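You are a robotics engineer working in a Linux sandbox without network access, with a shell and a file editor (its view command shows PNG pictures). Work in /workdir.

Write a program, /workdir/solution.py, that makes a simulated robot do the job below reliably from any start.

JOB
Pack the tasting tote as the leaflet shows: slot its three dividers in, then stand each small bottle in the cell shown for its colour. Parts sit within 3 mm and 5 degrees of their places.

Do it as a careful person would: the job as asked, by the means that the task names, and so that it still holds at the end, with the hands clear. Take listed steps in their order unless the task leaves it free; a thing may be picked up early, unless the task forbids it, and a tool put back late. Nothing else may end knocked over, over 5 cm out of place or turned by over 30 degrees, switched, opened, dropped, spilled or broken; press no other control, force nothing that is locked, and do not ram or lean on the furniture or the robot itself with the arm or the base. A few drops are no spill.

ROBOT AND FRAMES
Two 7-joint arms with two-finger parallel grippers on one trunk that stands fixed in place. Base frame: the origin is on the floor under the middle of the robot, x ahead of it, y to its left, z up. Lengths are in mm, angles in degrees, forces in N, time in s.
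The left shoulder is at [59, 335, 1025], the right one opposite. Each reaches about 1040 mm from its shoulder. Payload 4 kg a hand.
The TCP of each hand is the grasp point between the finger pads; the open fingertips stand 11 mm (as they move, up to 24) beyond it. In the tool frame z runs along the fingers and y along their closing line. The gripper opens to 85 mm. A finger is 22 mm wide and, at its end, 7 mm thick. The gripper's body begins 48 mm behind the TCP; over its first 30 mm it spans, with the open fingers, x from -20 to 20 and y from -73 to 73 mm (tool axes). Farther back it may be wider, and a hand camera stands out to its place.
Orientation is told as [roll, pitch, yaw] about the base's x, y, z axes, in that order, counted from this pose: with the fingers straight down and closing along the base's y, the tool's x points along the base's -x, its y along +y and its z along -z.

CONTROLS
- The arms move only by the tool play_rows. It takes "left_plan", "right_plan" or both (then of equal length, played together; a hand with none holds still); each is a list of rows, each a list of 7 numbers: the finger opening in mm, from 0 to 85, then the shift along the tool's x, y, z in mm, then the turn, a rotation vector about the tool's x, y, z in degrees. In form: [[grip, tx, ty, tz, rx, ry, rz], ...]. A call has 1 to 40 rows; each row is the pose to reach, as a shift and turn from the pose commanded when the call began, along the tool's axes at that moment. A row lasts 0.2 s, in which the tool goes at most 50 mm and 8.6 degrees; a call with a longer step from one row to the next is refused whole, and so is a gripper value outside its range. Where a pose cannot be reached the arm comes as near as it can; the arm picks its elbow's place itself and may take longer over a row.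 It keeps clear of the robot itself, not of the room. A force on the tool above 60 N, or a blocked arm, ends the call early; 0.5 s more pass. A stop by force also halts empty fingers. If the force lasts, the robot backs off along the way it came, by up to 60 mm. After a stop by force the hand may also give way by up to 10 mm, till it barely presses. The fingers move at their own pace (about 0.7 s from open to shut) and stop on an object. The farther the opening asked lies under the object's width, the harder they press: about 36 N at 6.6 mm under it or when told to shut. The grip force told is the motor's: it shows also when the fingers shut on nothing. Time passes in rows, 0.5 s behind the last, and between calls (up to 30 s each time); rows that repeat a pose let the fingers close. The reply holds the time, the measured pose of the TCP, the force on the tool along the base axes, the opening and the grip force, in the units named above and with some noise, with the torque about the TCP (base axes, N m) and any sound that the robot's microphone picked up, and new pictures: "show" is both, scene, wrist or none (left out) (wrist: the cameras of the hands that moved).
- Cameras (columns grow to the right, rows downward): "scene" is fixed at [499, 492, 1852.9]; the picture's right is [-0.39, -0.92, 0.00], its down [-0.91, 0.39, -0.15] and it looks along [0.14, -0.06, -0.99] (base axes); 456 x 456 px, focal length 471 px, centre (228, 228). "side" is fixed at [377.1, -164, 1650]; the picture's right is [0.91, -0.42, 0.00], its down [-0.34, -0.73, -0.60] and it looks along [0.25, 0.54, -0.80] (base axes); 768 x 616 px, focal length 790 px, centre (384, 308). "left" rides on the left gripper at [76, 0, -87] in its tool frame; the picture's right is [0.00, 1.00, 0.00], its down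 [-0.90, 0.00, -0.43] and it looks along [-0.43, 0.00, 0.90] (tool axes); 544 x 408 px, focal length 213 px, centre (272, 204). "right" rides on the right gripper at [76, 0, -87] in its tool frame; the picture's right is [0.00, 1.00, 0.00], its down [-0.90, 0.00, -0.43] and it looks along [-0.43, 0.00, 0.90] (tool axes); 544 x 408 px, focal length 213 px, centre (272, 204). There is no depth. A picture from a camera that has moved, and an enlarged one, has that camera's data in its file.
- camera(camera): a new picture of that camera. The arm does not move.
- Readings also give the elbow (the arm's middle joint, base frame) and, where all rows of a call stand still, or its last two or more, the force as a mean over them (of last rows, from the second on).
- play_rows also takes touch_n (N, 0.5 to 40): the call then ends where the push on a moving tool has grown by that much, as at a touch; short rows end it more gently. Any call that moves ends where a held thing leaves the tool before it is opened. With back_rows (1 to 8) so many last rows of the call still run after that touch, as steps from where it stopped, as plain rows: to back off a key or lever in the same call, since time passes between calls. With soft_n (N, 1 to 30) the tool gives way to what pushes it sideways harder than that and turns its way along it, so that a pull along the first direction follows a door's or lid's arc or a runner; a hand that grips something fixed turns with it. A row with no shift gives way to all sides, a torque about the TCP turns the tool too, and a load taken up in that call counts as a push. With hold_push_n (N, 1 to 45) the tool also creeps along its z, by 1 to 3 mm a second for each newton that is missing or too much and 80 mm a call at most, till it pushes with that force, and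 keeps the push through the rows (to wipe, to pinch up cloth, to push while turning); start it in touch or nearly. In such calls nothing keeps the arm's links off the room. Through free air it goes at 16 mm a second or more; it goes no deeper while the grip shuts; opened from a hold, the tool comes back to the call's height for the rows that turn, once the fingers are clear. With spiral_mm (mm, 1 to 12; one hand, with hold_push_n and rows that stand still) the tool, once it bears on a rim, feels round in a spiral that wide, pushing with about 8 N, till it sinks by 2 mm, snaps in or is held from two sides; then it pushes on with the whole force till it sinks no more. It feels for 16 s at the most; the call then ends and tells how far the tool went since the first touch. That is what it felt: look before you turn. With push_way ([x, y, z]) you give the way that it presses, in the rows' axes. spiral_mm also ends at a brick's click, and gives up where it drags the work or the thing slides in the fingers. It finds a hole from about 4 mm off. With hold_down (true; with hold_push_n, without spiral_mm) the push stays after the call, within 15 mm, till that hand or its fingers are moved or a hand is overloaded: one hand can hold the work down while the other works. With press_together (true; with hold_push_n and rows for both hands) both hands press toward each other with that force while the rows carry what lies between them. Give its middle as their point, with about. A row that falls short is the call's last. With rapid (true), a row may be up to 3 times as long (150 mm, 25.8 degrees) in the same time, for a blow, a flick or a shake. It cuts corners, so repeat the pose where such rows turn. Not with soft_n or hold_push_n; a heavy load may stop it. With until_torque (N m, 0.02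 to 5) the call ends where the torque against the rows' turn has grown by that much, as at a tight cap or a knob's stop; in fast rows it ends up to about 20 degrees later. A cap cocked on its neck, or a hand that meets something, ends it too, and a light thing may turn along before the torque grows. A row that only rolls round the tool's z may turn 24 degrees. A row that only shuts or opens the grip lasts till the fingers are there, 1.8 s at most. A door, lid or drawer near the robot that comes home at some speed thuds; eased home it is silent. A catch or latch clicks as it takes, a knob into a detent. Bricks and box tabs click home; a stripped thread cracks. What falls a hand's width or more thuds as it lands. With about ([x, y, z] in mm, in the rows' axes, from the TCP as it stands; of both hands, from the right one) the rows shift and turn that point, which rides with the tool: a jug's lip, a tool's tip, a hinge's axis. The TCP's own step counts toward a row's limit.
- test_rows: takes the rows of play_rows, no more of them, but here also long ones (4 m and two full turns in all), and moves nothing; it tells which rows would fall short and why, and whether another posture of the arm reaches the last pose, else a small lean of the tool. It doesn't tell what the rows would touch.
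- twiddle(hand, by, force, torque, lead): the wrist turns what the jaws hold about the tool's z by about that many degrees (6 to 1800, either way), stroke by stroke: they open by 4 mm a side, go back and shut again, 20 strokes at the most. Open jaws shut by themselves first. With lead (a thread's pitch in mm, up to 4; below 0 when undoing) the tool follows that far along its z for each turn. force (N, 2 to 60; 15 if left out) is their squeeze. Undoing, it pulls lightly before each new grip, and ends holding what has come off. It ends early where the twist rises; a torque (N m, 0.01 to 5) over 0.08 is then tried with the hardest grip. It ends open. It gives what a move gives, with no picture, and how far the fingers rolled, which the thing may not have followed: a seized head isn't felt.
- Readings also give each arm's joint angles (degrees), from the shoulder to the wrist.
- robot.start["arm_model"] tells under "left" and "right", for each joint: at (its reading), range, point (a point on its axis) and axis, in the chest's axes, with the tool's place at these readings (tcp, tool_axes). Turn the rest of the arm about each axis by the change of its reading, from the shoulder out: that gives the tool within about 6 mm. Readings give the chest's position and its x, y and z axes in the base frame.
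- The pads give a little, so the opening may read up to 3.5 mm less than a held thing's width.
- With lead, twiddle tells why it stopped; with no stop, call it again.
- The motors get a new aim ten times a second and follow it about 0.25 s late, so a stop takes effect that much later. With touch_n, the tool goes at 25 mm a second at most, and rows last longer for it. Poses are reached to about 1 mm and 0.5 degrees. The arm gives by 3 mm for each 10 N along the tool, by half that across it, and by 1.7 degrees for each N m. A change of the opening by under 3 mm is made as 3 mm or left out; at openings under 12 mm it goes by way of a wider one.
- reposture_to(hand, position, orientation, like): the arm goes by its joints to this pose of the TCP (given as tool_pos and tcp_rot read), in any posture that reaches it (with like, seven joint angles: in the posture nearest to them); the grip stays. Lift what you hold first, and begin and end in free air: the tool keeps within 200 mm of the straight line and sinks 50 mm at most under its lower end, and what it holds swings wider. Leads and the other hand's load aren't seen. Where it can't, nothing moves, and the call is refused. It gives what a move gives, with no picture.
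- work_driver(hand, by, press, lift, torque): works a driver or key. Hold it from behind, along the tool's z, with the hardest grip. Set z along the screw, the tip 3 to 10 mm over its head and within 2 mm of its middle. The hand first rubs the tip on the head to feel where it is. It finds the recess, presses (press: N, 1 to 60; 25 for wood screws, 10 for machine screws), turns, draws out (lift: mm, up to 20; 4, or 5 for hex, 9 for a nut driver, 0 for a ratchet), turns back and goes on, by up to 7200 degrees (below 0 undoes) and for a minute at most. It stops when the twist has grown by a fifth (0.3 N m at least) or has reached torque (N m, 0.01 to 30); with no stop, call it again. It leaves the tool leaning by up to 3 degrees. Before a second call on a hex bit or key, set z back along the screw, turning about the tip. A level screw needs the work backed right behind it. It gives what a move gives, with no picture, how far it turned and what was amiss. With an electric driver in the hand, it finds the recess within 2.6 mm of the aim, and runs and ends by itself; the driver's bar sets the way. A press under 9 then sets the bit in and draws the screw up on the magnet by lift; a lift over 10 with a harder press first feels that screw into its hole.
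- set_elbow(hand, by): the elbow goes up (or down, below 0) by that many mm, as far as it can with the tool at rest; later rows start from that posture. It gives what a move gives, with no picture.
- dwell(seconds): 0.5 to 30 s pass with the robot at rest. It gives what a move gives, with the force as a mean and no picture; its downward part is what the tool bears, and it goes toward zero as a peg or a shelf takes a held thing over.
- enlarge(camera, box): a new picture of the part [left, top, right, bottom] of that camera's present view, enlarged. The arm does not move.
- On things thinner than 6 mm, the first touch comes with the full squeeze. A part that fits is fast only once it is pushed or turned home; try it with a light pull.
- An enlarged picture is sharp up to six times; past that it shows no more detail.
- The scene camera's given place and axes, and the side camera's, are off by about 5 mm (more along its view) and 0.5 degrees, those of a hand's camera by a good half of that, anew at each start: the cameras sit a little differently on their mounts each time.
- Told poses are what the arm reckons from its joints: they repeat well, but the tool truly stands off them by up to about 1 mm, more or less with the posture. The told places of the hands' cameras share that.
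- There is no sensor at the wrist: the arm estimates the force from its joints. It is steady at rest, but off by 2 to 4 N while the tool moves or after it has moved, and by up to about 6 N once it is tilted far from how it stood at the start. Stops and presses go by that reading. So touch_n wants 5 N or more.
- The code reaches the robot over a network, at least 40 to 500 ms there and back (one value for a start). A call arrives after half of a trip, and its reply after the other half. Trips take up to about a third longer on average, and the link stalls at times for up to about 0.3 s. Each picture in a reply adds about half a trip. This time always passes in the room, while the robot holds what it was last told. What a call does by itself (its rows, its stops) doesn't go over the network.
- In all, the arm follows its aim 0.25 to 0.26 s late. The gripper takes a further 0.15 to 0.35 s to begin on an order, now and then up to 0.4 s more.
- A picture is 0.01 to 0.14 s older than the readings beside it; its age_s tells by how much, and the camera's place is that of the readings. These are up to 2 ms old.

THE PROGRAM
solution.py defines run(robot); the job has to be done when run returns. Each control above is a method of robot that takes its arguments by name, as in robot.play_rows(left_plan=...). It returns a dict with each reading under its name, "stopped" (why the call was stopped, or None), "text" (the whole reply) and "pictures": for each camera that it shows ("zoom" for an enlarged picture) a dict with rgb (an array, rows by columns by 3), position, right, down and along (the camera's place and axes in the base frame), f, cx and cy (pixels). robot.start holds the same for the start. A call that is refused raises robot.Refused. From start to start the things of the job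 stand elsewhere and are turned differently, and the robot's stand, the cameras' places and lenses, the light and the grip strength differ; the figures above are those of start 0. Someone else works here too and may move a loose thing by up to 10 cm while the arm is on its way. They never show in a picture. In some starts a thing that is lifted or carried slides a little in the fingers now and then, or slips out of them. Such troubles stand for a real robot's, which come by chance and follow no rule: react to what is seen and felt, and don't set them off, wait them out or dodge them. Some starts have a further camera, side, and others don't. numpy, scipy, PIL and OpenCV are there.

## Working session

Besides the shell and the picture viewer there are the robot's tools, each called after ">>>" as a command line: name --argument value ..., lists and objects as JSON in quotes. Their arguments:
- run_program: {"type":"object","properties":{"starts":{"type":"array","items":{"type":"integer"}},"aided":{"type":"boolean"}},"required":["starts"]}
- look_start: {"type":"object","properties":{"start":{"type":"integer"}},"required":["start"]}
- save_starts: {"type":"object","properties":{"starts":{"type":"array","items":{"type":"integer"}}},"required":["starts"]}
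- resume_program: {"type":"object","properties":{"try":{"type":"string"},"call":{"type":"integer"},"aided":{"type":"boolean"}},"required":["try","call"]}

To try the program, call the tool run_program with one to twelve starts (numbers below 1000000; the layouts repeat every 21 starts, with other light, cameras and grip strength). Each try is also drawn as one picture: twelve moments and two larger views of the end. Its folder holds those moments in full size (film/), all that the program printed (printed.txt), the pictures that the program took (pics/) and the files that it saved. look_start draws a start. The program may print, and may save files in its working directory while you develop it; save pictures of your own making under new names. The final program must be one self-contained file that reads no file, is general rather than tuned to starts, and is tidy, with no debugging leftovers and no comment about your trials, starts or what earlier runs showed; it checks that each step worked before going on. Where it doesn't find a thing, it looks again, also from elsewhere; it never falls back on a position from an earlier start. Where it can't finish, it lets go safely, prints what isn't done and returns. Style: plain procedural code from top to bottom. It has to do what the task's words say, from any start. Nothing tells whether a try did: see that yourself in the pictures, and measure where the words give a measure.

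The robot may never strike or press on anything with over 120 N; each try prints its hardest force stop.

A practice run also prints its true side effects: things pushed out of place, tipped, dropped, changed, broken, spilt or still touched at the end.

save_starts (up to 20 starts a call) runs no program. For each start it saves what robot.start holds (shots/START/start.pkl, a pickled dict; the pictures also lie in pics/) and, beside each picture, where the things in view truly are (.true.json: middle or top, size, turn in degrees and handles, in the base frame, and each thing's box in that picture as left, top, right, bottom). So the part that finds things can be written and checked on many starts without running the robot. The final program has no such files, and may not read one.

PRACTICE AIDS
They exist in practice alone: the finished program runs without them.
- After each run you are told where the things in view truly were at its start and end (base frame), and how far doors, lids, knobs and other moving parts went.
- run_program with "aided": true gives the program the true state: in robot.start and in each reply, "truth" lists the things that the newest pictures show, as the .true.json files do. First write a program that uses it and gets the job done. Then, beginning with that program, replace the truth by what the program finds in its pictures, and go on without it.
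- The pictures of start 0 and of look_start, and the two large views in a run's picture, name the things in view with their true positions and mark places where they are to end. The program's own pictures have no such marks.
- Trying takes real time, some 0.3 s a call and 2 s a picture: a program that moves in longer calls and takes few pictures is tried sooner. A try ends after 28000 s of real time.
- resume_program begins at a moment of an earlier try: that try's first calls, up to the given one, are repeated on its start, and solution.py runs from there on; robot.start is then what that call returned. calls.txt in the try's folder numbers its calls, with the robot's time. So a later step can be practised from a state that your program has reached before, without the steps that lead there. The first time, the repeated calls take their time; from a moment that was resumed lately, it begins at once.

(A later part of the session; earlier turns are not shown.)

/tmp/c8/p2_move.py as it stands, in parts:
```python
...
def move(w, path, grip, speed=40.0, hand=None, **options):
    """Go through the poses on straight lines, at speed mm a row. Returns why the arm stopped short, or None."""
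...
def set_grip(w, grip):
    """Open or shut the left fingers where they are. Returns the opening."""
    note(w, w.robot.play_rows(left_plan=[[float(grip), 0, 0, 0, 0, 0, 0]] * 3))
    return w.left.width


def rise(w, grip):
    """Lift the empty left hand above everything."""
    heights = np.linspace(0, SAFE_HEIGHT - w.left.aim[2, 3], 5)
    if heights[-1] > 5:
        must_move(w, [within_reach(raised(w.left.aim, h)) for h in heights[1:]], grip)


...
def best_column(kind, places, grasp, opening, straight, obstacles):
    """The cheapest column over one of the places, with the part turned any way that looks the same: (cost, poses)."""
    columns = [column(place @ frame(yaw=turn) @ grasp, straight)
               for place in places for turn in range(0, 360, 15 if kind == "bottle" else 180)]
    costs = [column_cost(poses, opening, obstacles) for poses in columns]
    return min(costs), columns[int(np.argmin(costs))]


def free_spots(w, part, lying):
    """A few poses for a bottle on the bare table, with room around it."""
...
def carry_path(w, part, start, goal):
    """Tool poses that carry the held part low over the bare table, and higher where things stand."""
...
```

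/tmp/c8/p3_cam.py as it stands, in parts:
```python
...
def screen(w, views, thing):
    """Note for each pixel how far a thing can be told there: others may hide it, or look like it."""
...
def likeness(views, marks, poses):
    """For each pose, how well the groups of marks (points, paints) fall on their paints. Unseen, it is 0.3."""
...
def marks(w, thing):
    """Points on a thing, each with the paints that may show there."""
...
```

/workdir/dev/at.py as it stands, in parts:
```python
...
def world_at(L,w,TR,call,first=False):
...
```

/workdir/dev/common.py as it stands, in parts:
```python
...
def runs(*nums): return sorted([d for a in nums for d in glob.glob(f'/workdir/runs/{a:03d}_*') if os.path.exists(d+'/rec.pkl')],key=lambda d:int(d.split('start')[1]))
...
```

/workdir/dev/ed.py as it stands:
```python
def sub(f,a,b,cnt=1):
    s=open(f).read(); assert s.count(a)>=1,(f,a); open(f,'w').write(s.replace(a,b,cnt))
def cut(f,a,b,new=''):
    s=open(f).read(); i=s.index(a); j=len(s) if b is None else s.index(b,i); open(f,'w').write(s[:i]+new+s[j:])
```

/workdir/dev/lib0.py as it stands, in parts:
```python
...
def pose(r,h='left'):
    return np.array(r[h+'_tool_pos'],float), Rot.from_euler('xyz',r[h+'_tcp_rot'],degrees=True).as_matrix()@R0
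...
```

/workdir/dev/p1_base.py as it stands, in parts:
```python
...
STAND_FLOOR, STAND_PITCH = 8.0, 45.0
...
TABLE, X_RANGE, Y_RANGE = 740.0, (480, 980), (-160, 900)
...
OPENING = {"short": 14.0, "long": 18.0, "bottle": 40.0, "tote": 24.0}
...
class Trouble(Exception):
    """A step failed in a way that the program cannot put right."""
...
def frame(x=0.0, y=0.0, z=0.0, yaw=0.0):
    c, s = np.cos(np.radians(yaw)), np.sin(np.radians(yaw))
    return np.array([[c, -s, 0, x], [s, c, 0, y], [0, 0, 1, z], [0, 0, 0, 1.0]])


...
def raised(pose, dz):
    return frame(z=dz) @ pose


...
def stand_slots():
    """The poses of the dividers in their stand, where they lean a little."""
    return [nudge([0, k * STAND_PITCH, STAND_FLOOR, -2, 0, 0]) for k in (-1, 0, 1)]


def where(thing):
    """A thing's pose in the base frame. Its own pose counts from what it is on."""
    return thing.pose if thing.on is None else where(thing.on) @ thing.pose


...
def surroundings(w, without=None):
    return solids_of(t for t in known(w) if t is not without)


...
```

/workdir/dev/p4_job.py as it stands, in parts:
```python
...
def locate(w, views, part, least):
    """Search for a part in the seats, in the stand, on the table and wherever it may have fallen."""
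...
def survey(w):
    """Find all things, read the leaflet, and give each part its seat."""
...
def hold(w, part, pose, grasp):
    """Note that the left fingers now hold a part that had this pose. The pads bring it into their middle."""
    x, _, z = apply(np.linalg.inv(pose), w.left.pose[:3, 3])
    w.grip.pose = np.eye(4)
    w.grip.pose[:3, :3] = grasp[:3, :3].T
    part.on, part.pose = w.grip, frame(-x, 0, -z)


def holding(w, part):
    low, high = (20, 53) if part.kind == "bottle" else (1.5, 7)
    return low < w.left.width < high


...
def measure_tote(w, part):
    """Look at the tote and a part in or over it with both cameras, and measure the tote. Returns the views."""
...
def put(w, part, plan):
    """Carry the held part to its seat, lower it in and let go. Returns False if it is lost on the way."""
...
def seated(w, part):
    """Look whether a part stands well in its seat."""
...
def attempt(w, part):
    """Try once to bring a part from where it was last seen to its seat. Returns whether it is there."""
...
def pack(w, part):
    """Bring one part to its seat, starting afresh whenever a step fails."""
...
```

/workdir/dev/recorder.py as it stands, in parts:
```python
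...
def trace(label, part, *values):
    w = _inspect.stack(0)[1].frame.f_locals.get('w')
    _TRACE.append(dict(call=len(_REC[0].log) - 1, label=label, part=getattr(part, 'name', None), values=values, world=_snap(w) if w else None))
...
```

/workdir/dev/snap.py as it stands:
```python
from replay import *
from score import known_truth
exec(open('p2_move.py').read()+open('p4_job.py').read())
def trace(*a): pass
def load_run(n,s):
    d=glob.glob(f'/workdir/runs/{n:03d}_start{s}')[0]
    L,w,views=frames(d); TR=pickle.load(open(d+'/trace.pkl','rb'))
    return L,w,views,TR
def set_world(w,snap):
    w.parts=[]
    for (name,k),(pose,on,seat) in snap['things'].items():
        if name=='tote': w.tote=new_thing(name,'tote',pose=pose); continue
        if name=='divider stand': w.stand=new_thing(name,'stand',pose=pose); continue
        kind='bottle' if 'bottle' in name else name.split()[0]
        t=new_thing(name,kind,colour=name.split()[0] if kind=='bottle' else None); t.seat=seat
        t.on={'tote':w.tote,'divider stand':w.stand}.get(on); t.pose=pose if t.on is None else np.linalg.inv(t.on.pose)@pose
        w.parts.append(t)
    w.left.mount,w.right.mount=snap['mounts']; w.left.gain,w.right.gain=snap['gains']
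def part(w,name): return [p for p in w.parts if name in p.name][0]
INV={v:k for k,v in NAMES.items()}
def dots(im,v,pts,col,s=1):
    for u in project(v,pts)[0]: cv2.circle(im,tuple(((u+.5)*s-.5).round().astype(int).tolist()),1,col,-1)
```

```bash
cd /workdir; sed -n 290,560p dev/p4_job.py; cat dev/p5_extra.py; cat dev/ed.py dev/score.py
```

```text
        trace("endwise", part, offset(best, w.grip.pose)[0])
    trace("held", part, most - 0.05, offset(before, best))
    return -offset(before, best)[2]


def approach(w, part):
    """Take the left hand above a part, and look whether anything has been moved. Returns the plan."""
    for _ in range(4):
        plan = plan_part(w, part)
        if plan is None and part.kind != "bottle" and not fallen(part):
            pull_tote(w)
        elif plan is None:
            break
        else:
            travel(w, plan.take[-1])
            planned = where(part)
            views = [look(w, w.left), look(w, w.right, WORK_AREA)]
            follow(w, views)
            if np.linalg.norm(where(part)[:3, 3] - planned[:3, 3]) < 12:
                return (plan_part(w, part) or plan) if measure_standing(w, views[:1], part) else None
    raise Trouble(f"there is no way to take the {part.name} and set it in")


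def take(w, part, plan):
    """Look closely at a part, grip it and lift it. Returns whether it hangs well in the fingers."""
    way = plan.take[0] @ np.linalg.inv(plan.grasp)
    must_move(w, plan.take[:1:-1], plan.opening if plan.lift > 40 else max(plan.opening, 36))
    if not measure_standing(w, [look(w, w.left, bounds(part.on or part, 20))], part):
        return False
    way = nearest_way(part.kind, where(part), way)
    if part.on is w.stand:
        top = apply(way, plan.grasp[:3, 3])
        way = frame(*top, heading(way)) @ frame(*-plan.grasp[:3, 3])
    goal = way @ plan.grasp
    must_move(w, [withdrawn(goal, 40)], plan.opening)
    if move(w, [goal], plan.opening, 5, touch_n=9) and w.left.pose[2, 3] > goal[2, 3] + 4:
        trace("descent blocked", part)
        return False
    set_grip(w, 0)
    if not holding(w, part):
        trace("no grip", part)
        set_grip(w, plan.opening)
        return False
    hold(w, part, way, plan.grasp)
    if move(w, [withdrawn(w.left.aim, plan.lift - 10)], 0, 10) or not holding(w, part):
        return False
    views = [look(w, hand, bounds(part, 20)) for hand in (w.left, w.right)]
    if part.kind != "bottle":
        centre_camera(w, views[0], part)
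    return measure_held(w, views, part) < 12


def set_down(w, part, plan):
    """Carry the held bottle to just above the spot that is planned for it on the table."""
    for height in (HEADROOM + 10, HEADROOM):
        above = within_reach(raised(plan.goal, height) @ np.linalg.inv(w.grip.pose @ part.pose))
        if move(w, carry_path(w, part, w.left.aim, above), 0, 25) or not holding(w, part):
            return
        measure_held(w, [look(w, hand, bounds(part, 20)) for hand in (w.left, w.right)], part)


def hover_pose(w, part, seat):
    """The tool's pose with the part above its seat, a divider turned so that the right camera sees its face."""
    in_hand = w.grip.pose @ part.pose
    obstacles = surroundings(w, without=part)
    balls = np.vstack([hand_balls(w.left.width), placed(in_hand, part_balls(part.kind))])
    sight = bearing(w.right.pose[:3, 3], seat[:3, 3])
    best, least = None, np.inf
    for turns in ([0],) if part.kind == "bottle" else ((0, 15, 30, 45), (-15, -30, -45)):
        for turn in turns:
            above = raised(seat, entry_height(part.kind) - 8 + HEADROOM) @ frame(yaw=turn) @ np.linalg.inv(in_hand)
            pose = within_reach(above)
            if turn and clearance(placed(pose, balls), obstacles) < 12:
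                break
            cost = (max(0, 45 - abs(wrap(heading(pose) - sight, 180))) + strain(pose) + 0.1 * abs(turn)
                    + 0.3 * np.linalg.norm(pose[:3, 3] - above[:3, 3]))
            if cost < least:
                best, least = pose, cost
    return best


def measure_tote(w, part):
    """Look at the tote and a part in or over it with both cameras, and measure the tote. Returns the views."""
    around = np.vstack([bounds(w.tote, 14), bounds(part, 8)])
    views = [look(w, w.left, around), look(w, w.right, around)]
    before = w.tote.pose
    share = measure(w, views, w.tote, (6, 6, 0, 0, 0, 3))
    trace("tote", part, share)
    if share < 0.72:
        w.tote.pose = before
        follow(w, [look(w, w.left), look(w, w.right, WORK_AREA)])
        around = np.vstack([bounds(w.tote, 45), bounds(part, 8)])
        views = [look(w, w.left, around), look(w, w.right, around)]
        measure_widely(w, views, w.tote)
        if measure(w, views, w.tote, (2, 2, 0, 0, 0, 1)) < 0.65:
            raise Trouble("the tote cannot be made out")
    adjust(w.tote, edge_matches(w, views, w.tote, [w.tote]), (1, 1, 0, 0, 0, 0.5), [w.right], 0.2)
    return views


def lower(w, part, goal):
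    """Lower the held part till it is home or meets something. Returns how far above the goal the tool stays.

    Every move ends a little off, so a bottle is kept just off the floor till it hangs over the cell's middle."""
    bottom = (w.grip.pose @ part.pose)[:3, 3]
    for _ in range(5):
        stopped = move(w, [raised(goal, 1 if part.kind == "bottle" else -3)], 0, 5, touch_n=8)
        miss = apply(w.left.pose, bottom) - apply(goal, bottom)
        if stopped or part.kind != "bottle" or np.linalg.norm(miss[:2]) < 0.7:
            break
    trace("inserted", part, w.left.pose[2, 3] - goal[2, 3], stopped, miss, _)
    return w.left.pose[2, 3] - goal[2, 3]


def put(w, part, plan):
    """Carry the held part to its seat, lower it in and let go. Returns False if it is lost on the way."""
    way = plan.goal
    for dither in DITHER:
        seat = nearest_way(part.kind, w.tote.pose @ part.seat, way)
        if move(w, carry_path(w, part, w.left.aim, hover_pose(w, part, seat)), 0, 35) or not holding(w, part):
            return False
        views = measure_tote(w, part)
        planned, seat = seat, nearest_way(part.kind, w.tote.pose @ part.seat, way)
        if np.linalg.norm(seat[:3, 3] - planned[:3, 3]) > 10:
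            continue
        measure_held(w, views, part)
        goal = seat @ frame(*dither) @ np.linalg.inv(w.grip.pose @ part.pose)
        entry = entry_height(part.kind)
        above = within_reach(raised(goal, max(entry, w.left.aim[2, 3] - goal[2, 3])))
        if move(w, [above, raised(goal, entry)], 0, 15) or not holding(w, part):
            return False
        trace("entry", part, offset(raised(goal, entry), w.left.pose), offset(raised(seat, entry), where(part)))
        gap = lower(w, part, goal)
        if not holding(w, part):
            return False
        if gap < 9:
            set_grip(w, OPENING[part.kind])
            part.on, part.pose = w.tote, part.seat
            must_move(w, [within_reach(raised(w.left.aim, 45))], OPENING[part.kind], 20)
            return True
        if move(w, [raised(w.left.aim, entry - gap)], 0, 10) or not holding(w, part):
            return False
    raise Trouble(f"the {part.name} does not go in")


def seated(w, part):
    """Look whether a part stands well in its seat."""
    travel(w, raised(w.left.aim, max(0, SAFE_HEIGHT + 20 - w.left.aim[2, 3])))
    views = measure_tote(w, part)
    part.pose = raised(part.seat, 5)
    share = measure(w, views, part, (3, 3, 7, 0, 0, 0) if part.kind == "bottle" else (1, 1, 7, 1, 0, 0))
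    error = offset(part.seat, part.pose)
    trace("seated", part, share, error)
    if share < 0.4 or error[2] > 2.5 or np.linalg.norm(error[:2]) > 2.5:
        return False
    part.pose = part.seat
    return True


def pull_tote(w):
    """Take the tote by its wall and draw it a little nearer."""
    rim = [frame(x, s * (TOTE_Y - TOTE_WALL / 2), TOTE_Z) for x in (-PITCH, 0, PITCH) for s in (-1, 1)]
    rim += [frame(s * (TOTE_X - TOTE_WALL / 2), y * PITCH, TOTE_Z, 90) for y in (-0.5, 0.5) for s in (-1, 1)]
    cost, poses = best_column("tote", [w.tote.pose @ place for place in rim], hand_pose((0, 0, -2), 0, 10),
                              OPENING["tote"], 40, surroundings(w))
    outline = np.insert(apply(w.tote.pose, border(rectangle(TOTE_X, TOTE_Y, 20), 12)), 3, 0, axis=1)
    others = solids_of(neighbours(w, w.tote))
    towards = bearing(w.tote.pose[:3, 3], SHOULDER)
    shifts = [frame(*frame(yaw=towards + turn)[:2, 0] * 30) for turn in (0, -25, 25, -50, 50)]
    shifts = [shift for shift in shifts if clearance(placed(shift, outline), others) > 3]
    if cost == np.inf or not shifts:
        raise Trouble("the tote stands too far away and cannot be drawn nearer")
    travel(w, poses[-1])
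    must_move(w, poses[:1:-1], OPENING["tote"])
    if not move(w, poses[:1], OPENING["tote"], 5, touch_n=9) and abs(set_grip(w, 0) - TOTE_WALL) < 4:
        move(w, [shifts[0] @ w.left.aim], 0, 5, touch_n=20)
        w.tote.pose = frame(*(w.left.pose - poses[0])[:2, 3]) @ w.tote.pose
    set_grip(w, OPENING["tote"])
    rise(w, OPENING["tote"])
    measure_tote(w, w.tote)


def let_go(w):
    """Set down what the left hand holds, and lift the hand clear."""
    if any(part.on is w.grip and holding(w, part) for part in w.parts):
        move(w, [raised(w.left.aim, TABLE + 25 - w.left.aim[2, 3])], 0, 5, touch_n=7)
        set_grip(w, w.left.width + 14)
    rise(w, w.left.width)


def find_again(w, part):
    """Look round for a part, and for whatever else has been pushed or knocked over."""
    part.on = part.pose = None
    views = []
    for lookouts, least in zip(LOOKOUTS, (1.55, 1.2)):
        views += look_round(w, lookouts)
        follow(w, views)
        if locate(w, views, part, least):
            break
    else:
        raise Trouble(f"the {part.name} is lost")
    for other in w.parts:
        screen(w, views, other)
        if other.on is None and likeness(views, marks(w, other), other.pose[None])[0] < 0.55:
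            locate(w, views, other, 1.2)


def attempt(w, part):
    """Try once to bring a part from where it was last seen to its seat. Returns whether it is there."""
    if part.on is w.tote and np.linalg.norm(offset(part.seat, part.pose)[:3]) < 10:
        travel(w, hand_pose(where(part)[:3, 3] * (1, 1, 0) + (-90, 0, SAFE_HEIGHT), 0, 25))
        if seated(w, part):
            return True
    plan = approach(w, part)
    if not plan or not take(w, part, plan):
        return False
    if np.linalg.norm(offset(w.tote.pose @ part.seat, plan.goal)[:3]) > 50:
        set_down(w, part, plan)
        return False
    return put(w, part, plan) and seated(w, part)


def pack(w, part):
    """Bring one part to its seat, starting afresh whenever a step fails."""
    troubles = []
    for _ in range(8):
        try:
            if part.pose is not None and attempt(w, part):
                return
        except Trouble as trouble:
            trace("trouble", part, str(trouble))
            troubles.append(trouble)
            if len(troubles) > 2:
                raise
        let_go(w)
        find_again(w, part)
    raise Trouble(f"the {part.name} does not stay in the fingers or in its seat")


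def new_thing(name, kind, on=None, pose=None, colour=None):
    return SimpleNamespace(name=name, kind=kind, on=on, pose=pose, colour=colour, seat=None)


def run(robot):
    w = SimpleNamespace(robot=robot, tote=new_thing("tote", "tote"), stand=new_thing("divider stand", "stand"))
    w.left, w.right = (SimpleNamespace(name=name, on=None, mount=np.eye(4)) for name in ("left", "right"))
    note(w, robot.start)
    for hand in (w.left, w.right):
        hand.aim = hand.pose
        hand.camera = np.linalg.inv(hand.pose) @ camera_pose(robot.start["pictures"][hand.name])
    w.grip = new_thing("grip", None, on=w.left)
    w.parts = [new_thing(kind + " divider", kind, w.stand, slot)
               for kind, slot in zip(("short", "short", "long"), stand_slots())]
    w.parts += [new_thing(colour + " bottle", "bottle", colour=colour) for colour in COLOURS]
    done = 0
    try:
        try:
            survey(w)
            for part in w.parts:
                pack(w, part)
                done += 1
        finally:
            let_go(w)
        print("The tote is packed.")
    except (Trouble, robot.Refused) as trouble:
        print(f"Stopped, because {trouble}. Not packed: {', '.join(part.name for part in w.parts[done:])}.")


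import zlib as _zlib
_M = {}
def _shift(w, thing):
    rng = _M['rng']
    for _ in range(300):
        d = rng.uniform(35, 100); a = rng.uniform(0, 6.3)
        pose = frame(d * np.cos(a), d * np.sin(a)) @ thing.pose @ frame(yaw=0 if thing.kind == 'bottle' else rng.uniform(-25, 25))
        x, y, z = EXTENT[thing.kind]
        pts = np.insert(apply(pose, border(rectangle(x + 12 * (thing.kind == 'stand'), y + 25 * (thing.kind == 'stand'), 20), 12)), 3, 0, axis=1)
        if 520 < pose[0, 3] < (760 if thing.kind != 'bottle' else 840) and clearance(pts, solids_of(neighbours(w, thing))) > 15:
            trace('MOVER', thing, offset(thing.pose, pose)); thing.pose = pose; return
def _hook(name):
    real = globals()[name]
    def f(w, part, *a):
        if not _M:
            rng = _M['rng'] = np.random.default_rng(_zlib.crc32(w.robot.start['pictures']['scene']['rgb'].tobytes()))
            _M['ev'] = {(int(n), str(rng.choice(['approach', 'approach', 'take', 'put']))) for n in rng.choice(9, 4, replace=False)}
        key = ([p is part for p in w.parts].index(True), name)
        if key in _M['ev']:
            _M['ev'].remove(key)
            if name == 'put' or name == 'approach' and _M['rng'].random() < 0.25:
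                _shift(w, w.tote)
                if name == 'put': a[0].goal = nearest_way(part.kind, w.tote.pose @ part.seat, a[0].goal)
            else:
                _shift(w, part.on or part)
                if name == 'take':
                    plan = plan_part(w, part)
                    if plan: travel(w, plan.take[-1]); a = (plan,)
        return real(w, part, *a)
    globals()[name] = f
for _n in ('approach', 'take', 'put'): _hook(_n)
def sub(f,a,b,cnt=1):
    s=open(f).read(); assert s.count(a)>=1,(f,a); open(f,'w').write(s.replace(a,b,cnt))
def cut(f,a,b,new=''):
    s=open(f).read(); i=s.index(a); j=len(s) if b is None else s.index(b,i); open(f,'w').write(s[:i]+new+s[j:])
"""score aided dev runs from recorded truth; usage: score.py run..."""
from replay import *
PLAN=[['purple','green','red'],['yellow','blue','orange']]
def known_truth(L):
    known={}; out=[]
    for e in L:
        T=e['r'].get('truth',[])
        for n in {t['name'] for t in T}:
            ts=[t for t in T if t['name']==n]
            if n=='short divider' and len(ts)==1 and len(known.get(n,[]))==2:
                ts=ts+[max(known[n],key=lambda k:np.linalg.norm(np.array(k['centre'])-ts[0]['centre']))]
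            known[n]=ts
        out.append([t for ts in known.values() for t in ts])
    return out
def judge(T):
    P=tpose([t for t in T if 'tote' in t['name']][0])@frame(y=.5); worst=0; bad=[]
    for t in T:
        c=apply(np.linalg.inv(P),t['centre']); a=0
        if t['name']=='short divider': e=c-(np.sign(c[0])*28.5,0,58); a=wrap(t['yaw']-heading(P)-90,180)
        elif t['name']=='long divider': e=c-(0,0,69); a=wrap(t['yaw']-heading(P),180)
        elif 'bottle' in t['name']:
            col=NAMES[t['name'].split()[1]]; r=int(col in PLAN[1]); e=c-((PLAN[r].index(col)-1)*57,28.5-57*r,100.3)
        else: continue
        n=np.linalg.norm(e)
        if n>3 or abs(a)>5 or t['tilt']>5: bad.append((t['name'],e.round(1).tolist(),t['tilt']))
        else: worst=max(worst,n)
    return worst,bad
if __name__=='__main__':
  for d in runs(*map(int,sys.argv[1:])):
    L=pickle.load(open(d+'/rec.pkl','rb')); TR=pickle.load(open(d+'/trace.pkl','rb')); K=known_truth(L)
    out=d.split('start')[1]
    if K[-1]:
        worst,bad=judge(K[-1]); out+=f' worst {worst:.1f} '+(f'BAD {len(bad)} {bad[0]}' if bad else 'ok')
    for lab in ('standing','tote','held','seated'):
        v=[t['values'][0] for t in TR if t['label']==lab]
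        if v: out+=f' {lab[:4]} {min(v):.2f}'
    out+=' slid '+str([round(-t['values'][1][2]) for t in TR if t['label']=='held' and abs(t['values'][1][2])>2])
    print(out)
    for t in TR:
        if t['label'] not in('standing','tote','held','seated','inserted','found','entry','moved','centred') or (t['label']=='inserted' and abs(t['values'][0])>2.5) or (t['label']=='moved' and np.linalg.norm(t['values'][2][:2])>15) or (t['label']=='seated' and np.abs(t['values'][1][:3]).max()>2.5):
            print('    ',t['call'],t['label'],t['part'],*[round(float(v),2) if isinstance(v,(float,np.floating)) else v.round(1) if isinstance(v,np.ndarray) else str(v)[:18] for v in t['values']])
    for i,e in enumerate(L):
        st=e['r'].get('stopped')
        if st and 'touch' not in st and 'force on the tool changed' not in st: print('    ',i,'STOP',st[:70],e['tag'].split('<')[1:3],e['r'].get('left_tool_pos'))
```

```bash
cd /workdir/dev; cat at.py; echo ------; cat t24.py; echo -----; cat replay.py | head -60; ls ../runs | tail -5; ls ../runs/030*
```

```text
from snap import *
def world_at(L,w,TR,call,first=False):
    ts=[t for t in TR if t['call']<=call and t['world']]
    t=ts[-1] if not first else ([t for t in ts if t['call']<call])[-1]
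    def pose_at(c):
        for j in range(c,-1,-1):
            if 'left_tool_pos' in L[j]['r']: rnote(w,L[j]['r']); return
    pose_at(t['call']); s=t['world']; w.parts=[]
    for (name,k),(pose,on,seat) in s['things'].items():
        if name=='tote': w.tote=new_thing(name,'tote',pose=pose); continue
        if name=='divider stand': w.stand=new_thing(name,'stand',pose=pose); continue
        kind='bottle' if 'bottle' in name else name.split()[0]
        p=new_thing(name,kind,colour=name.split()[0] if kind=='bottle' else None); p.seat=seat
        if on=='grip':
            x,_,z=apply(np.linalg.inv(pose),w.left.pose[:3,3]); p.on=w.grip; p.pose=frame(-x,0,-z); w.grip.pose=np.linalg.inv(w.left.pose)@pose@frame(x,0,z)
        else:
            p.on={'tote':w.tote,'divider stand':w.stand}.get(on); p.pose=pose if p.on is None else np.linalg.inv(p.on.pose)@pose
        w.parts.append(p)
    w.left.mount,w.right.mount=s['mounts']; w.left.gain,w.right.gain=s['gains']
    pose_at(call)
------
"""perturb tote/stand belief, then follow with the approach views"""
from at import *
np.set_printoptions(suppress=True,precision=1)
rng=np.random.default_rng(0); res={'tote':[],'stand':[]}
for s in map(int,sys.argv[2:]):
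    L,w,views,TR=load_run(int(sys.argv[1]),s); K=known_truth(L)
    pairs=[(a,b) for a,b in zip(views,views[1:]) if 'approach' in a.tag[:20] and 'approach' in b.tag[:25] and b.i==a.i+1]
    out=[]
    for k,(a,b) in enumerate(pairs):
        world_at(L,w,TR,b.i)
        for thing in (w.tote,w.stand)[:2 if k<3 else 1]:
            true=thing.pose; d=rng.uniform(10,100); an=rng.uniform(0,6.3)
            thing.pose=frame(d*np.cos(an),d*np.sin(an))@true@frame(yaw=rng.uniform(-25,25)*d/100)
            kn=known; known=lambda w:[thing] if sys._getframe(1).f_code.co_name=='follow' else kn(w)
            t0=time.time(); follow(w,[a,b]); known=kn
            e=offset(true,thing.pose); thing.pose=true
            res[thing.kind].append(np.linalg.norm(e[:2])+abs(e[5])); out.append('%s%d:%.0f>%.0f'%(thing.kind[0],k,d,res[thing.kind][-1]))
    print(s,*out,'%.1fs'%(time.time()-t0),flush=True)
for k,v in res.items(): print(k,len(v),(np.array(v)>8).sum())
-----
from common import *
import time,sys
exec(open('p1_base.py').read()+open('p3_cam.py').read())
NAMES={'raspberry':'red','rosehip':'orange','dandelion':'yellow','gooseberry':'green','blueberry':'blue','elderberry':'purple'}
def tpose(t): return frame(t['centre'][0],t['centre'][1],t['centre'][2]-t['size'][2]/2,t['yaw'])
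def rnote(w,r):
    for n,h in w.hands.items():
        if n+'_tool_pos' in r:
            h.pose=frame(*r[n+'_tool_pos']); h.pose[:3,:3]=Rotation.from_euler('xyz',r[n+'_tcp_rot'],degrees=True).as_matrix()@np.diag([-1.,1,-1]); h.width=r[n+'_grip_width']
def new_world():
    w=SimpleNamespace(hands={n:SimpleNamespace(name=n,on=None,mount=np.eye(4)) for n in('left','right')})
    w.tote=SimpleNamespace(kind='tote',pose=None,on=None); w.stand=SimpleNamespace(kind='stand',pose=None,on=None); w.parts=[]
    w.left,w.right=w.hands["left"],w.hands["right"]; w.grip=SimpleNamespace(name="grip",kind=None,on=w.left,pose=None)
    return w
NOM=nudge([76,0,-87,0,0,0]); NOM[:3,:3]=Rotation.from_matrix(np.array([[0,1,0],[-.9035,0,-.4287],[-.4287,0,.9035]]).T).as_matrix()
np.set_printoptions(suppress=True,linewidth=170)
def frames(d):
    L=rec(d); w=new_world(); out=[]; known={}
    for i,e in enumerate(L):
        rnote(w,e['r'])
        if i==0:
            for n,h in w.hands.items(): h.camera=NOM if os.environ.get('NOM') else np.linalg.inv(h.pose)@camera_pose(e['r']['pictures'][n])
        T=e['r'].get('truth',[])
        for n in {t['name'] for t in T}:
            ts=[t for t in T if t['name']==n]
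            if n=='short divider' and len(ts)==1 and len(known.get(n,[]))==2:
                ts=ts+[max(known[n],key=lambda k:np.linalg.norm(np.array(k['centre'])-ts[0]['centre']))]
            known[n]=ts
        if e['name'] in('camera','enlarge') and e['kw']['camera'] in w.hands:
            v=make_view(w,w.hands[e["kw"]["camera"]],list(e['r']['pictures'].values())[0]); v.i=i; v.T=[t for ts in known.values() for t in ts]; v.tag=e['tag']; v.full=e['name']=='camera'; v.tool=w.hands['left'].pose; v.width=w.hands['left'].width
            out.append(v)
    return L,w,out
def tget(v,key): return [t for t in v.T if key in t['name']]
def draw(w,v,things,matches=(),s=1):
    im=cv2.resize(v.rgb.astype(np.uint8),None,fx=s,fy=s,interpolation=cv2.INTER_CUBIC)
    for t in things:
        f=scan(w,v,t,[t],1)
        if f:
            for u in project(v,apply(where(t),f.points))[0]: cv2.circle(im,tuple(((u+.5)*s-.5).round().astype(int).tolist()),0 if s<2 else 1,(0,255,255),-1)
    return im
031_start111
031_start112
031_start113
031_start114
031_start115
../runs/030_start100:
calls.txt
film
film.png
pics
printed.txt
rec.pkl
solution.py
trace.pkl

../runs/030_start101:
calls.txt
film
film.png
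pics
printed.txt
rec.pkl
solution.py
trace.pkl

../runs/030_start102:
calls.txt
film
film.png
pics
printed.txt
rec.pkl
solution.py
trace.pkl

../runs/030_start103:
calls.txt
film
film.png
pics
printed.txt
rec.pkl
solution.py
trace.pkl

../runs/030_start82:
calls.txt
film
film.png
pics
printed.txt
rec.pkl
solution.py
trace.pkl

../runs/030_start86:
calls.txt
film
film.png
pics
printed.txt
rec.pkl
solution.py
trace.pkl

../runs/030_start94:
calls.txt
film
film.png
pics
printed.txt
rec.pkl
solution.py
trace.pkl

../runs/030_start95:
calls.txt
film
film.png
pics
printed.txt
rec.pkl
solution.py
trace.pkl

../runs/030_start96:
calls.txt
film
film.png
pics
printed.txt
rec.pkl
solution.py
trace.pkl

../runs/030_start97:
calls.txt
film
film.png
pics
printed.txt
rec.pkl
solution.py
trace.pkl

../runs/030_start98:
calls.txt
film
film.png
pics
printed.txt
rec.pkl
solution.py
trace.pkl

../runs/030_start99:
calls.txt
film
film.png
pics
printed.txt
rec.pkl
solution.py
trace.pkl
```

```bash
cd /workdir/dev; cat > t25.py <<'EOF'
"""cap likeness of all bottles, and edge share, in the last seated views"""
from at import *
np.set_printoptions(suppress=True,precision=2)
for d in runs(*map(int,sys.argv[1:])):
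    n=int(d.split('/')[-1][:3]); s=int(d.split('start')[1])
    L,w,views,TR=load_run(n,s)
    vs=[v for v in views if 'seated' in v.tag][-2:]
    world_at(L,w,TR,len(L)-1)
    bs=[p for p in w.parts if p.kind=='bottle']
    if any(p.on is not w.tote for p in bs): print(s,'skip'); continue
    a=[];b=[];c=[]
    for k,p in enumerate(bs):
        p.pose=p.seat
    for k,p in enumerate(bs):
        screen(w,vs,p)
        a.append(likeness(vs,marks(w,p)[:1],where(p)[None])[0])
        b.append(max(likeness(vs,[(marks(w,p)[0][0],[q.colour])],where(p)[None])[0] for q in bs if q is not p))
    print(s,np.array(a),np.array(b),flush=True)
EOF
time python t25.py 30 28
```

```text
82 [0.85 1.   1.   0.96 0.97 1.  ] [0.06 0.   0.   0.   0.   0.  ]
82 skip
83 [1. 1. 1. 1. 1. 1.] [0. 0. 0. 0. 0. 0.]
84 [0.97 1.   1.   1.   0.99 1.  ] [0. 0. 0. 0. 0. 0.]
85 [1. 1. 1. 1. 1. 1.] [0. 0. 0. 0. 0. 0.]
86 [1. 1. 1. 1. 1. 1.] [0. 0. 0. 0. 0. 0.]
86 skip
87 [1. 1. 1. 1. 1. 1.] [0. 0. 0. 0. 0. 0.]
88 [0.99 1.   1.   1.   0.98 1.  ] [0. 0. 0. 0. 0. 0.]
89 [1. 1. 1. 1. 1. 1.] [0. 0. 0. 0. 0. 0.]
90 [1.   1.   1.   1.   0.99 1.  ] [0. 0. 0. 0. 0. 0.]
91 [1. 1. 1. 1. 1. 1.] [0. 0. 0. 0. 0. 0.]
92 [1. 1. 1. 1. 1. 1.] [0. 0. 0. 0. 0. 0.]
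93 [1.   1.   0.98 1.   1.   1.  ] [0. 0. 0. 0. 0. 0.]
94 [1. 1. 1. 1. 1. 1.] [0. 0. 0. 0. 0. 0.]
95 [1.   1.   1.   1.   0.99 1.  ] [0. 0. 0. 0. 0. 0.]
96 [0.85 1.   1.   0.99 1.   1.  ] [0.06 0.   0.   0.01 0.   0.  ]
97 [1. 1. 1. 1. 1. 1.] [0. 0. 0. 0. 0. 0.]
98 [1.   1.   0.86 0.92 1.   1.  ] [0.   0.   0.01 0.08 0.   0.  ]
99 [1. 1. 1. 1. 1. 1.] [0. 0. 0. 0. 0. 0.]
100 [1.   1.   0.97 0.91 1.   1.  ] [0.   0.   0.01 0.09 0.   0.  ]
101 [1.   0.95 0.96 0.96 1.   1.  ] [0.   0.   0.   0.04 0.   0.  ]
102 [1.   1.   1.   1.   0.94 0.99] [0.   0.   0.   0.   0.   0.01]
103 [0.8  1.   1.   1.   0.99 1.  ] [0.09 0.   0.   0.   0.   0.  ]
real	0m32.549s
user	0m31.365s
sys	0m1.238s
```

```bash
cd /workdir/dev; mkdir -p v3; cp p1_base.py p2_move.py p3_cam.py p4_job.py v3/; cat > /tmp/e1.py <<'EOF'
import sys; sys.path.insert(0,'/workdir/dev')
from ed import *
f='/workdir/dev/p4_job.py'
sub(f,'''def let_go(w):
    """Set down what the left hand holds, and lift the hand clear."""
    if any(part.on is w.grip and holding(w, part) for part in w.parts):
''','''def put_aside(w, part):
    """Carry the held part to just above a safe place: a bottle to the bare table, a divider to its stand."""
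    if part.kind == "bottle":
        places = free_spots(w, part, False)
    else:
        taken = [other.pose[1, 3] for other in w.parts if other.on is w.stand]
        places = [w.stand.pose @ frame(*slot[:3, 3]) for slot in stand_slots()
                  if all(abs(slot[1, 3] - y) > STAND_PITCH / 2 for y in taken)]
    cost, poses = best_column(part.kind, places, np.linalg.inv(w.grip.pose @ part.pose), OPENING[part.kind], 40,
                              surroundings(w, without=part))
    trace("aside", part, cost)
    if cost < np.inf:
        move(w, carry_path(w, part, w.left.aim, poses[3]) + poses[2:3], 0, 25)


def let_go(w):
    """Set down what the left hand holds, and lift the hand clear."""
    if any(holding(w, part) for part in w.parts):
''')
sub(f,'''    low, high = (20, 53) if part.kind == "bottle" else (1.5, 7)
    return low < w.left.width < high
''','''    low, high = (20, 53) if part.kind == "bottle" else (1.5, 7)
    return part.on is w.grip and low < w.left.width < high
''')
sub(f,'''    set_grip(w, 0)
    if not holding(w, part):
        trace("no grip", part)
        set_grip(w, plan.opening)
        return False
    hold(w, part, way, plan.grasp)
''','''    set_grip(w, 0)
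    hold(w, part, way, plan.grasp)
    if not holding(w, part):
        trace("no grip", part)
        part.on = part.pose = None
        set_grip(w, plan.opening)
        return False
''')
sub(f,'''    return put(w, part, plan) and seated(w, part)
''','''    try:
        return put(w, part, plan) and seated(w, part)
    finally:
        if holding(w, part):
            put_aside(w, part)
''')
sub(f,'''            if part.pose is not None and attempt(w, part):
                return
''','''            part.packed = part.pose is not None and attempt(w, part)
            if part.packed:
                return
''')
sub(f,'''def new_thing(name, kind, on=None, pose=None, colour=None):
    return SimpleNamespace(name=name, kind=kind, on=on, pose=pose, colour=colour, seat=None)
''','''def pack_all(w):
    """Pack the parts in their order. Then look whether each cap shows its colour over its cell."""
    for _ in range(3):
        for part in w.parts:
            if not part.packed:
                pack(w, part)
        views = measure_tote(w, w.parts[-1])
        for part in w.parts[3:]:
            screen(w, views, part)
            part.packed = likeness(views, marks(w, part)[:1], where(part)[None])[0] > 0.5
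            if not part.packed:
                trace("misplaced", part)
                part.on = part.pose = None
        if all(part.packed for part in w.parts):
            return
    raise Trouble("the bottles do not stay in their cells")


def new_thing(name, kind, on=None, pose=None, colour=None):
    return SimpleNamespace(name=name, kind=kind, on=on, pose=pose, colour=colour, seat=None, packed=False)
''')
cut(f,'    done = 0\n',None,'''    try:
        try:
            survey(w)
            pack_all(w)
        finally:
            let_go(w)
        print("The tote is packed.")
    except (Trouble, robot.Refused) as trouble:
        left_over = ", ".join(part.name for part in w.parts if not part.packed)
        print(f"Stopped, because {trouble}. Not packed: {left_over or 'nothing'}.")
''')
EOF
python /tmp/e1.py; grep -n "holding(" p4_job.py; grep -n "def find_again" -A18 p4_job.py
```

```text
255:def holding(w, part):
330:    if not holding(w, part):
335:    if move(w, [withdrawn(w.left.aim, plan.lift - 10)], 0, 10) or not holding(w, part):
347:        if move(w, carry_path(w, part, w.left.aim, above), 0, 25) or not holding(w, part):
410:        if move(w, carry_path(w, part, w.left.aim, hover_pose(w, part, seat)), 0, 35) or not holding(w, part):
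420:        if move(w, [above, raised(goal, entry)], 0, 15) or not holding(w, part):
424:        if not holding(w, part):
431:        if move(w, [raised(w.left.aim, entry - gap)], 0, 10) or not holding(w, part):
490:    if any(holding(w, part) for part in w.parts):
528:        if holding(w, part):
496:def find_again(w, part):
497-    """Look round for a part, and for whatever else has been pushed or knocked over."""
498-    part.on = part.pose = None
499-    views = []
500-    for lookouts, least in zip(LOOKOUTS, (1.55, 1.2)):
501-        views += look_round(w, lookouts)
502-        follow(w, views)
503-        if locate(w, views, part, least):
504-            break
505-    else:
506-        raise Trouble(f"the {part.name} is lost")
507-    for other in w.parts:
508-        screen(w, views, other)
509-        if other.on is None and likeness(views, marks(w, other), other.pose[None])[0] < 0.55:
510-            locate(w, views, other, 1.2)
511-
512-
513-def attempt(w, part):
514-    """Try once to bring a part from where it was last seen to its seat. Returns whether it is there."""
```

```bash
cd /workdir/dev; cat > /tmp/e2.py <<'EOF'
import sys; sys.path.insert(0,'/workdir/dev')
from ed import *
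f='/workdir/dev/p4_job.py'
cut(f,'def let_go(w):','def find_again','''def let_go(w):
    """Set down what the left hand holds, and lift the hand clear."""
    for part in w.parts:
        if holding(w, part):
            move(w, [raised(w.left.aim, TABLE + 25 - w.left.aim[2, 3])], 0, 5, touch_n=7)
            set_grip(w, w.left.width + 14)
            part.on = part.pose = None
    rise(w, w.left.width)


''')
sub(f,'''    for other in w.parts:
        screen(w, views, other)
        if other.on is None and likeness(views, marks(w, other), other.pose[None])[0] < 0.55:
            locate(w, views, other, 1.2)
''','''    for other in w.parts:
        if other.on is None and other.pose is not None:
            screen(w, views, other)
            if likeness(views, marks(w, other), other.pose[None])[0] < 0.55:
                locate(w, views, other, 1.2)
''')
EOF
python /tmp/e2.py; cp p5_extra.py p5_mover.py; cat > p5_extra.py <<'EOF'


_seen = set()
_lower = lower
def lower(w, part, goal):
    k = [p is part for p in w.parts].index(True)
    if k in (0, 2, 4, 8) and k not in _seen:
        _seen.add(k)
        raise Trouble("forced")
    return _lower(w, part, goal)
EOF
sh build.sh x
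```

```text
1519 ../solution.py
```

>>> run_program --starts '[116,117,118]' --aided true

```text
start 116: the program ran to its end; ended at 98 s after 53 calls; force stops 0; side effects: none; picture: runs/032_start116/film.png
truly, at the start (base frame, mm): tasting tote middle [706.0, 382.0, 784.0], turned -83.0 degrees; short divider middle [666.0, 616.0, 798.0], turned -27.0 degrees; short divider middle [646.0, 576.0, 798.0], turned -27.0 degrees; long divider middle [686.0, 657.0, 809.0], turned -27.0 degrees; small elderberry bottle middle [691.0, 204.0, 832.0], turned -157.0 degrees; small gooseberry bottle middle [515.0, 161.0, 832.0], turned -38.0 degrees; small raspberry bottle middle [636.0, 45.0, 832.0], turned -69.0 degrees; small dandelion bottle middle [568.0, -88.0, 832.0], turned 3.0 degrees; small blueberry bottle middle [807.0, 74.0, 832.0], turned -72.0 degrees; small rosehip bottle middle [518.0, 460.0, 832.0], turned 64.0 degrees; divider stand middle [665.0, 615.0, 754.0], turned -117.0 degrees
truly, at the end (base frame, mm): tasting tote middle [706.0, 382.0, 784.0], turned -83.0 degrees; short divider middle [668.0, 620.0, 798.0], turned -27.0 degrees; short divider middle [657.0, 599.0, 808.0], turned -27.0 degrees; long divider middle [687.0, 658.0, 809.0], turned -27.0 degrees; small elderberry bottle middle [691.0, 204.0, 832.0], turned -157.0 degrees; small gooseberry bottle middle [515.0, 161.0, 832.0], turned -38.0 degrees; small raspberry bottle middle [636.0, 45.0, 832.0], turned -69.0 degrees; small dandelion bottle middle [568.0, -88.0, 832.0], turned 3.0 degrees; small blueberry bottle middle [807.0, 74.0, 832.0], turned -72.0 degrees; small rosehip bottle middle [518.0, 460.0, 832.0], turned 64.0 degrees; divider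 stand middle [667.0, 618.0, 754.0], turned -117.0 degrees
Stopped, because the short divider is lost. Not packed: short divider, short divider, long divider, red bottle, green bottle, purple bottle, orange bottle, blue bottle, yellow bottle.

start 117: the program ran to its end; ended at 292 s after 144 calls; force stops 0; side effects: none; picture: runs/032_start117/film.png
truly, at the start (base frame, mm): tasting tote middle [742.0, 414.0, 784.0], turned 93.0 degrees; short divider middle [616.0, 624.0, 798.0], turned -18.0 degrees; short divider middle [602.0, 582.0, 798.0], turned -18.0 degrees; long divider middle [630.0, 667.0, 809.0], turned -18.0 degrees; small elderberry bottle middle [612.0, -35.0, 832.0], turned -164.0 degrees; small gooseberry bottle middle [749.0, -84.0, 832.0], turned -1.0 degrees; small raspberry bottle middle [575.0, 51.0, 832.0], turned 156.0 degrees; small dandelion bottle middle [645.0, 184.0, 832.0], turned 100.0 degrees; small blueberry bottle middle [532.0, 256.0, 832.0], turned 16.0 degrees; small rosehip bottle middle [614.0, 418.0, 832.0], turned -21.0 degrees; divider stand middle [615.0, 623.0, 754.0], turned -108.0 degrees
truly, at the end (base frame, mm): tasting tote middle [742.0, 414.0, 784.0], turned 93.0 degrees; short divider middle [744.0, 386.0, 798.0], turned 3.0 degrees; short divider middle [741.0, 443.0, 798.0], turned 3.0 degrees; long divider middle [567.0, 504.0, 742.0], turned -9.0 degrees; small elderberry bottle middle [612.0, -35.0, 832.0], turned -164.0 degrees; small gooseberry bottle middle [749.0, -84.0, 832.0], turned -1.0 degrees; small raspberry bottle middle [575.0, 51.0, 832.0], turned 156.0 degrees; small dandelion bottle middle [645.0, 184.0, 832.0], turned 100.0 degrees; small blueberry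 bottle middle [532.0, 256.0, 832.0], turned 16.0 degrees; small rosehip bottle middle [614.0, 418.0, 832.0], turned -21.0 degrees; divider stand middle [617.0, 628.0, 754.0], turned -108.0 degrees
Stopped, because there is no way to take the long divider and set it in. Not packed: long divider, red bottle, green bottle, purple bottle, orange bottle, blue bottle, yellow bottle.

start 118: the program ran to its end; ended at 145 s after 76 calls; force stops 0; side effects: none; picture: runs/032_start118/film.png
truly, at the start (base frame, mm): tasting tote middle [731.0, 449.0, 784.0], turned -173.0 degrees; short divider middle [590.0, 738.0, 798.0], turned -18.0 degrees; short divider middle [576.0, 695.0, 798.0], turned -18.0 degrees; long divider middle [604.0, 781.0, 809.0], turned -18.0 degrees; small elderberry bottle middle [638.0, 255.0, 832.0], turned 53.0 degrees; small gooseberry bottle middle [793.0, 171.0, 832.0], turned -62.0 degrees; small raspberry bottle middle [556.0, 406.0, 832.0], turned -166.0 degrees; small dandelion bottle middle [618.0, 75.0, 832.0], turned 74.0 degrees; small blueberry bottle middle [625.0, 166.0, 832.0], turned 19.0 degrees; small rosehip bottle middle [788.0, 270.0, 832.0], turned 120.0 degrees
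truly, at the end (base frame, mm): tasting tote middle [701.0, 444.0, 784.0], turned -174.0 degrees; short divider middle [591.0, 739.0, 798.0], turned -19.0 degrees; short divider middle [557.0, 641.0, 756.0], turned -18.0 degrees; long divider middle [605.0, 782.0, 809.0], turned -18.0 degrees; small elderberry bottle middle [638.0, 255.0, 832.0], turned 53.0 degrees; small gooseberry bottle middle [793.0, 171.0, 832.0], turned -62.0 degrees; small raspberry bottle middle [556.0, 406.0, 832.0], turned -166.0 degrees; small dandelion bottle middle [618.0, 75.0, 832.0], turned 74.0 degrees; small blueberry bottle middle [625.0, 166.0, 832.0], turned 19.0 degrees; small rosehip bottle middle [788.0, 270.0, 832.0], turned 120.0 degrees; divider stand middle [591.0, 740.0, 754.0], turned -109.0 degrees
Stopped, because there is no way to take the short divider and set it in. Not packed: short divider, short divider, long divider, purple bottle, green bottle, red bottle, yellow bottle, blue bottle, orange bottle.
```

```bash
cd /workdir/dev; python score.py 32 2>&1 | cut -c1-200; cat lg.py; python lg.py 32 116 32 48 | cut -c1-220
```

```text
116 worst 0.0 BAD 9 ('small elderberry bottle', [231.8, -65.6, -8.3], 0) stan 0.80 tote 0.99 held 0.74 slid []
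     35 aside short divider 2.28
     36 trouble short divider forced
     46 located short divider 1.12 None [646.7 575.5 768.2] 0.95 [1.  0.9 1.  0.9 0.9 1.  0.9 1.1 0.9 0.8 1.  0.9 1.1]
     53 located short divider 0.98 None [672.8 632.6 845.6] -0.77 [1.  0.9 1.  0.7 0.9 1.  0.8 0.9 0.9 0.8 0.8 0.9]
117 worst 1.1 BAD 7 ('small elderberry bottle', [-384.6, 124.3, -8.3], 0) stan 0.58 tote 0.97 held 0.77 seat 0.95 slid [5]
     35 aside short divider 2.08
     36 trouble short divider forced
     46 located short divider 1.41 divider stand [601.5 578.6 748. ] 1.0 [1.4 1.4 1.1 1.3 1.  1.3 1.  1.4 1.  1.4 1.1 1.3 1. ]
     53 located short divider 1.48 divider stand [602.  580.7 748. ] 1.0 [1.5 1.3 1.  1.2 0.9 1.3 1.  1.2 0.9 1.3 0.9 1.2 1. ]
     108 endwise long divider -1.45
     111 endwise long divider -1.1
     112 aside long divider 2.45
     113 trouble long divider forced
     123 located long divider 1.49 None [576.9 564.6 739.2] 0.02 [1.5 0.8 1.1 0.8 1.1 0.8 1.5 0.7 1.1 0.8 1.5 0.8]
     130 located long divider 1.51 None [576.7 564.9 739.2] 0.02 [1.5 0.8 1.2 0.7 1.5 0.8 1.2 0.7 1.5 0.8 1.2 0.8]
     130 trouble long divider there is no way to
     137 located long divider 1.52 None [576.9 564.8 739.3] 0.02 [1.5 0.7 1.1 0.9 1.5 0.7 1.2 0.8 1.5 0.8 1.1 0.8]
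     144 located long divider 1.52 None [576.7 564.9 739.2] 0.02 [1.5 0.8 1.1 0.8 1.5 0.8 1.1 0.7 1.1 1.  1.5 0.8]
     144 trouble long divider there is no way to
118 worst 0.0 BAD 9 ('small elderberry bottle', [139.4, 152.4, -8.3], 0) stan 0.74 tote 0.94 held 0.88 slid []
     44 aside short divider 2.48
     45 trouble short divider forced
     55 located short divider 1.53 None [572.3 689.4 762.9] -0.2 [1.4 1.2 1.5 1.1 1.4 1.2 1.5 1.1 1.5 1.  1.3 1.2]
     62 located short divider 1.56 None [572.  689.1 764.4] -0.21 [1.3 1.2 1.6 1.1 1.6 1.2 1.4 1.2 1.6 1.3 1.4 1.2]
     62 trouble short divider there is no way to
     69 located short divider 1.51 None [572.3 689.4 763. ] -0.2 [1.3 1.2 1.5 1.1 1.5 1.2 1.3 1.  1.5 1.2 1.3 1.2]
     76 located short divider 1.57 None [572.3 688.7 766.1] -0.23 [1.3 1.2 1.6 1.1 1.6 1.1 1.3 1.2 1.6 1.3 1.4 1.2]
     76 trouble short divider there is no way to
import pickle,sys,glob,numpy as np
np.set_printoptions(suppress=True,precision=1,linewidth=200)
d=glob.glob(f'/workdir/runs/{int(sys.argv[1]):03d}_start{sys.argv[2]}')[0]
L=pickle.load(open(d+'/rec.pkl','rb'))
for i in range(int(sys.argv[3]),min(len(L),int(sys.argv[4])+1)):
    e=L[i]; r=e['r']; p=e['kw'].get('left_plan')
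    print(i,e['name'][:6],e['tag'][:34],r.get('time'),r.get('left_tool_pos'),r.get('left_grip_width'),r.get('left_grip_force'),(len(p),np.array(p[-1])) if p else '',(r.get('stopped') or '')[:70],[(t['centre'],t['tilt']) for t in r.get('truth',[]) if len(sys.argv)>5 and sys.argv[5] in t['name']])
32 play_r move<put<attempt<pack<pack_all 62.6 [709.0, 353.5, 946.8] 4.1 40.4 (20, array([  0. , 162.2, 172.7, -61.1,   3.1,   0.6, -33.7]))  []
33 enlarg look<measure_tote<put<attempt<pack None None None None   []
34 enlarg look<measure_tote<put<attempt<pack None None None None   []
35 play_r move<put<attempt<pack<pack_all 64.9 [710.6, 353.8, 930.6] 4.1 40.0 (5, array([ 0. ,  0.4, -0. , 17. ,  0. , -1.2, -0. ]))  []
36 play_r move<put_aside<attempt<pack<pack_a 70.2 [645.9, 574.9, 882.2] 4.1 40.3 (23, array([   0. ,  -41. , -227.3,   45.2,   -2.6,   -0. ,   33.7]))  []
37 play_r move<let_go<pack<pack_all<run 72.2 [645.9, 575.5, 862.3] 4.1 40.0 (26, array([  0. ,  -9.2,   0.2, 116.7,   0. ,  -0. ,   0. ])) stopped in row 7 (left hand): the force on the tool changed by as much []
38 play_r set_grip<let_go<pack<pack_all<run 73.9 [645.9, 575.5, 862.2] 18.0 0.1 (3, array([18.1,  0. ,  0. ,  0. ,  0. ,  0. ,  0. ]))  []
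39 play_r move<must_move<rise<let_go<pack 75.8 [646.8, 574.1, 1005.0] 18.0 0.0 (6, array([  18. ,   12.2,   -0.5, -142.2,   -0. ,    0. ,    0. ]))  []
40 play_r move<must_move<travel<look_round<f 78.0 [561.4, 599.6, 1150.3] 85.3 0.1 (8, array([  85. ,  -76. ,   15.8, -151.9,    5.6,   14.9,  -26. ]))  []
41 camera look<look_round<find_again<pack<pa None None None None   []
42 play_r move<must_move<travel<look_round<f 81.0 [562.5, 329.9, 1149.9] 85.3 0.1 (10, array([ 85. ,   2.6, 269.9,   0.5,  -0. ,   2. ,  -0.2]))  []
43 camera look<look_round<find_again<pack<pa None None None None   []
44 play_r move<must_move<travel<look_round<f 83.9 [560.2, 59.8, 1150.8] 85.3 0.0 (10, array([ 85. ,  -2.3, 269.9,  -1.3,  -0.1,   3.2,  -0. ]))  []
45 camera look<look_round<find_again<pack<pa None None None None   []
46 enlarg look<look_round<find_again<pack<pa None None None None   []
47 play_r move<must_move<travel<look_round<f 90.4 [650.0, 150.5, 1149.7] 85.3 0.0 (6, array([ 85. ,  81.3, -90.1,  38.3,  -0. ,  10. ,   0. ]))  []
48 camera look<look_round<find_again<pack<pa None None None None   []
```

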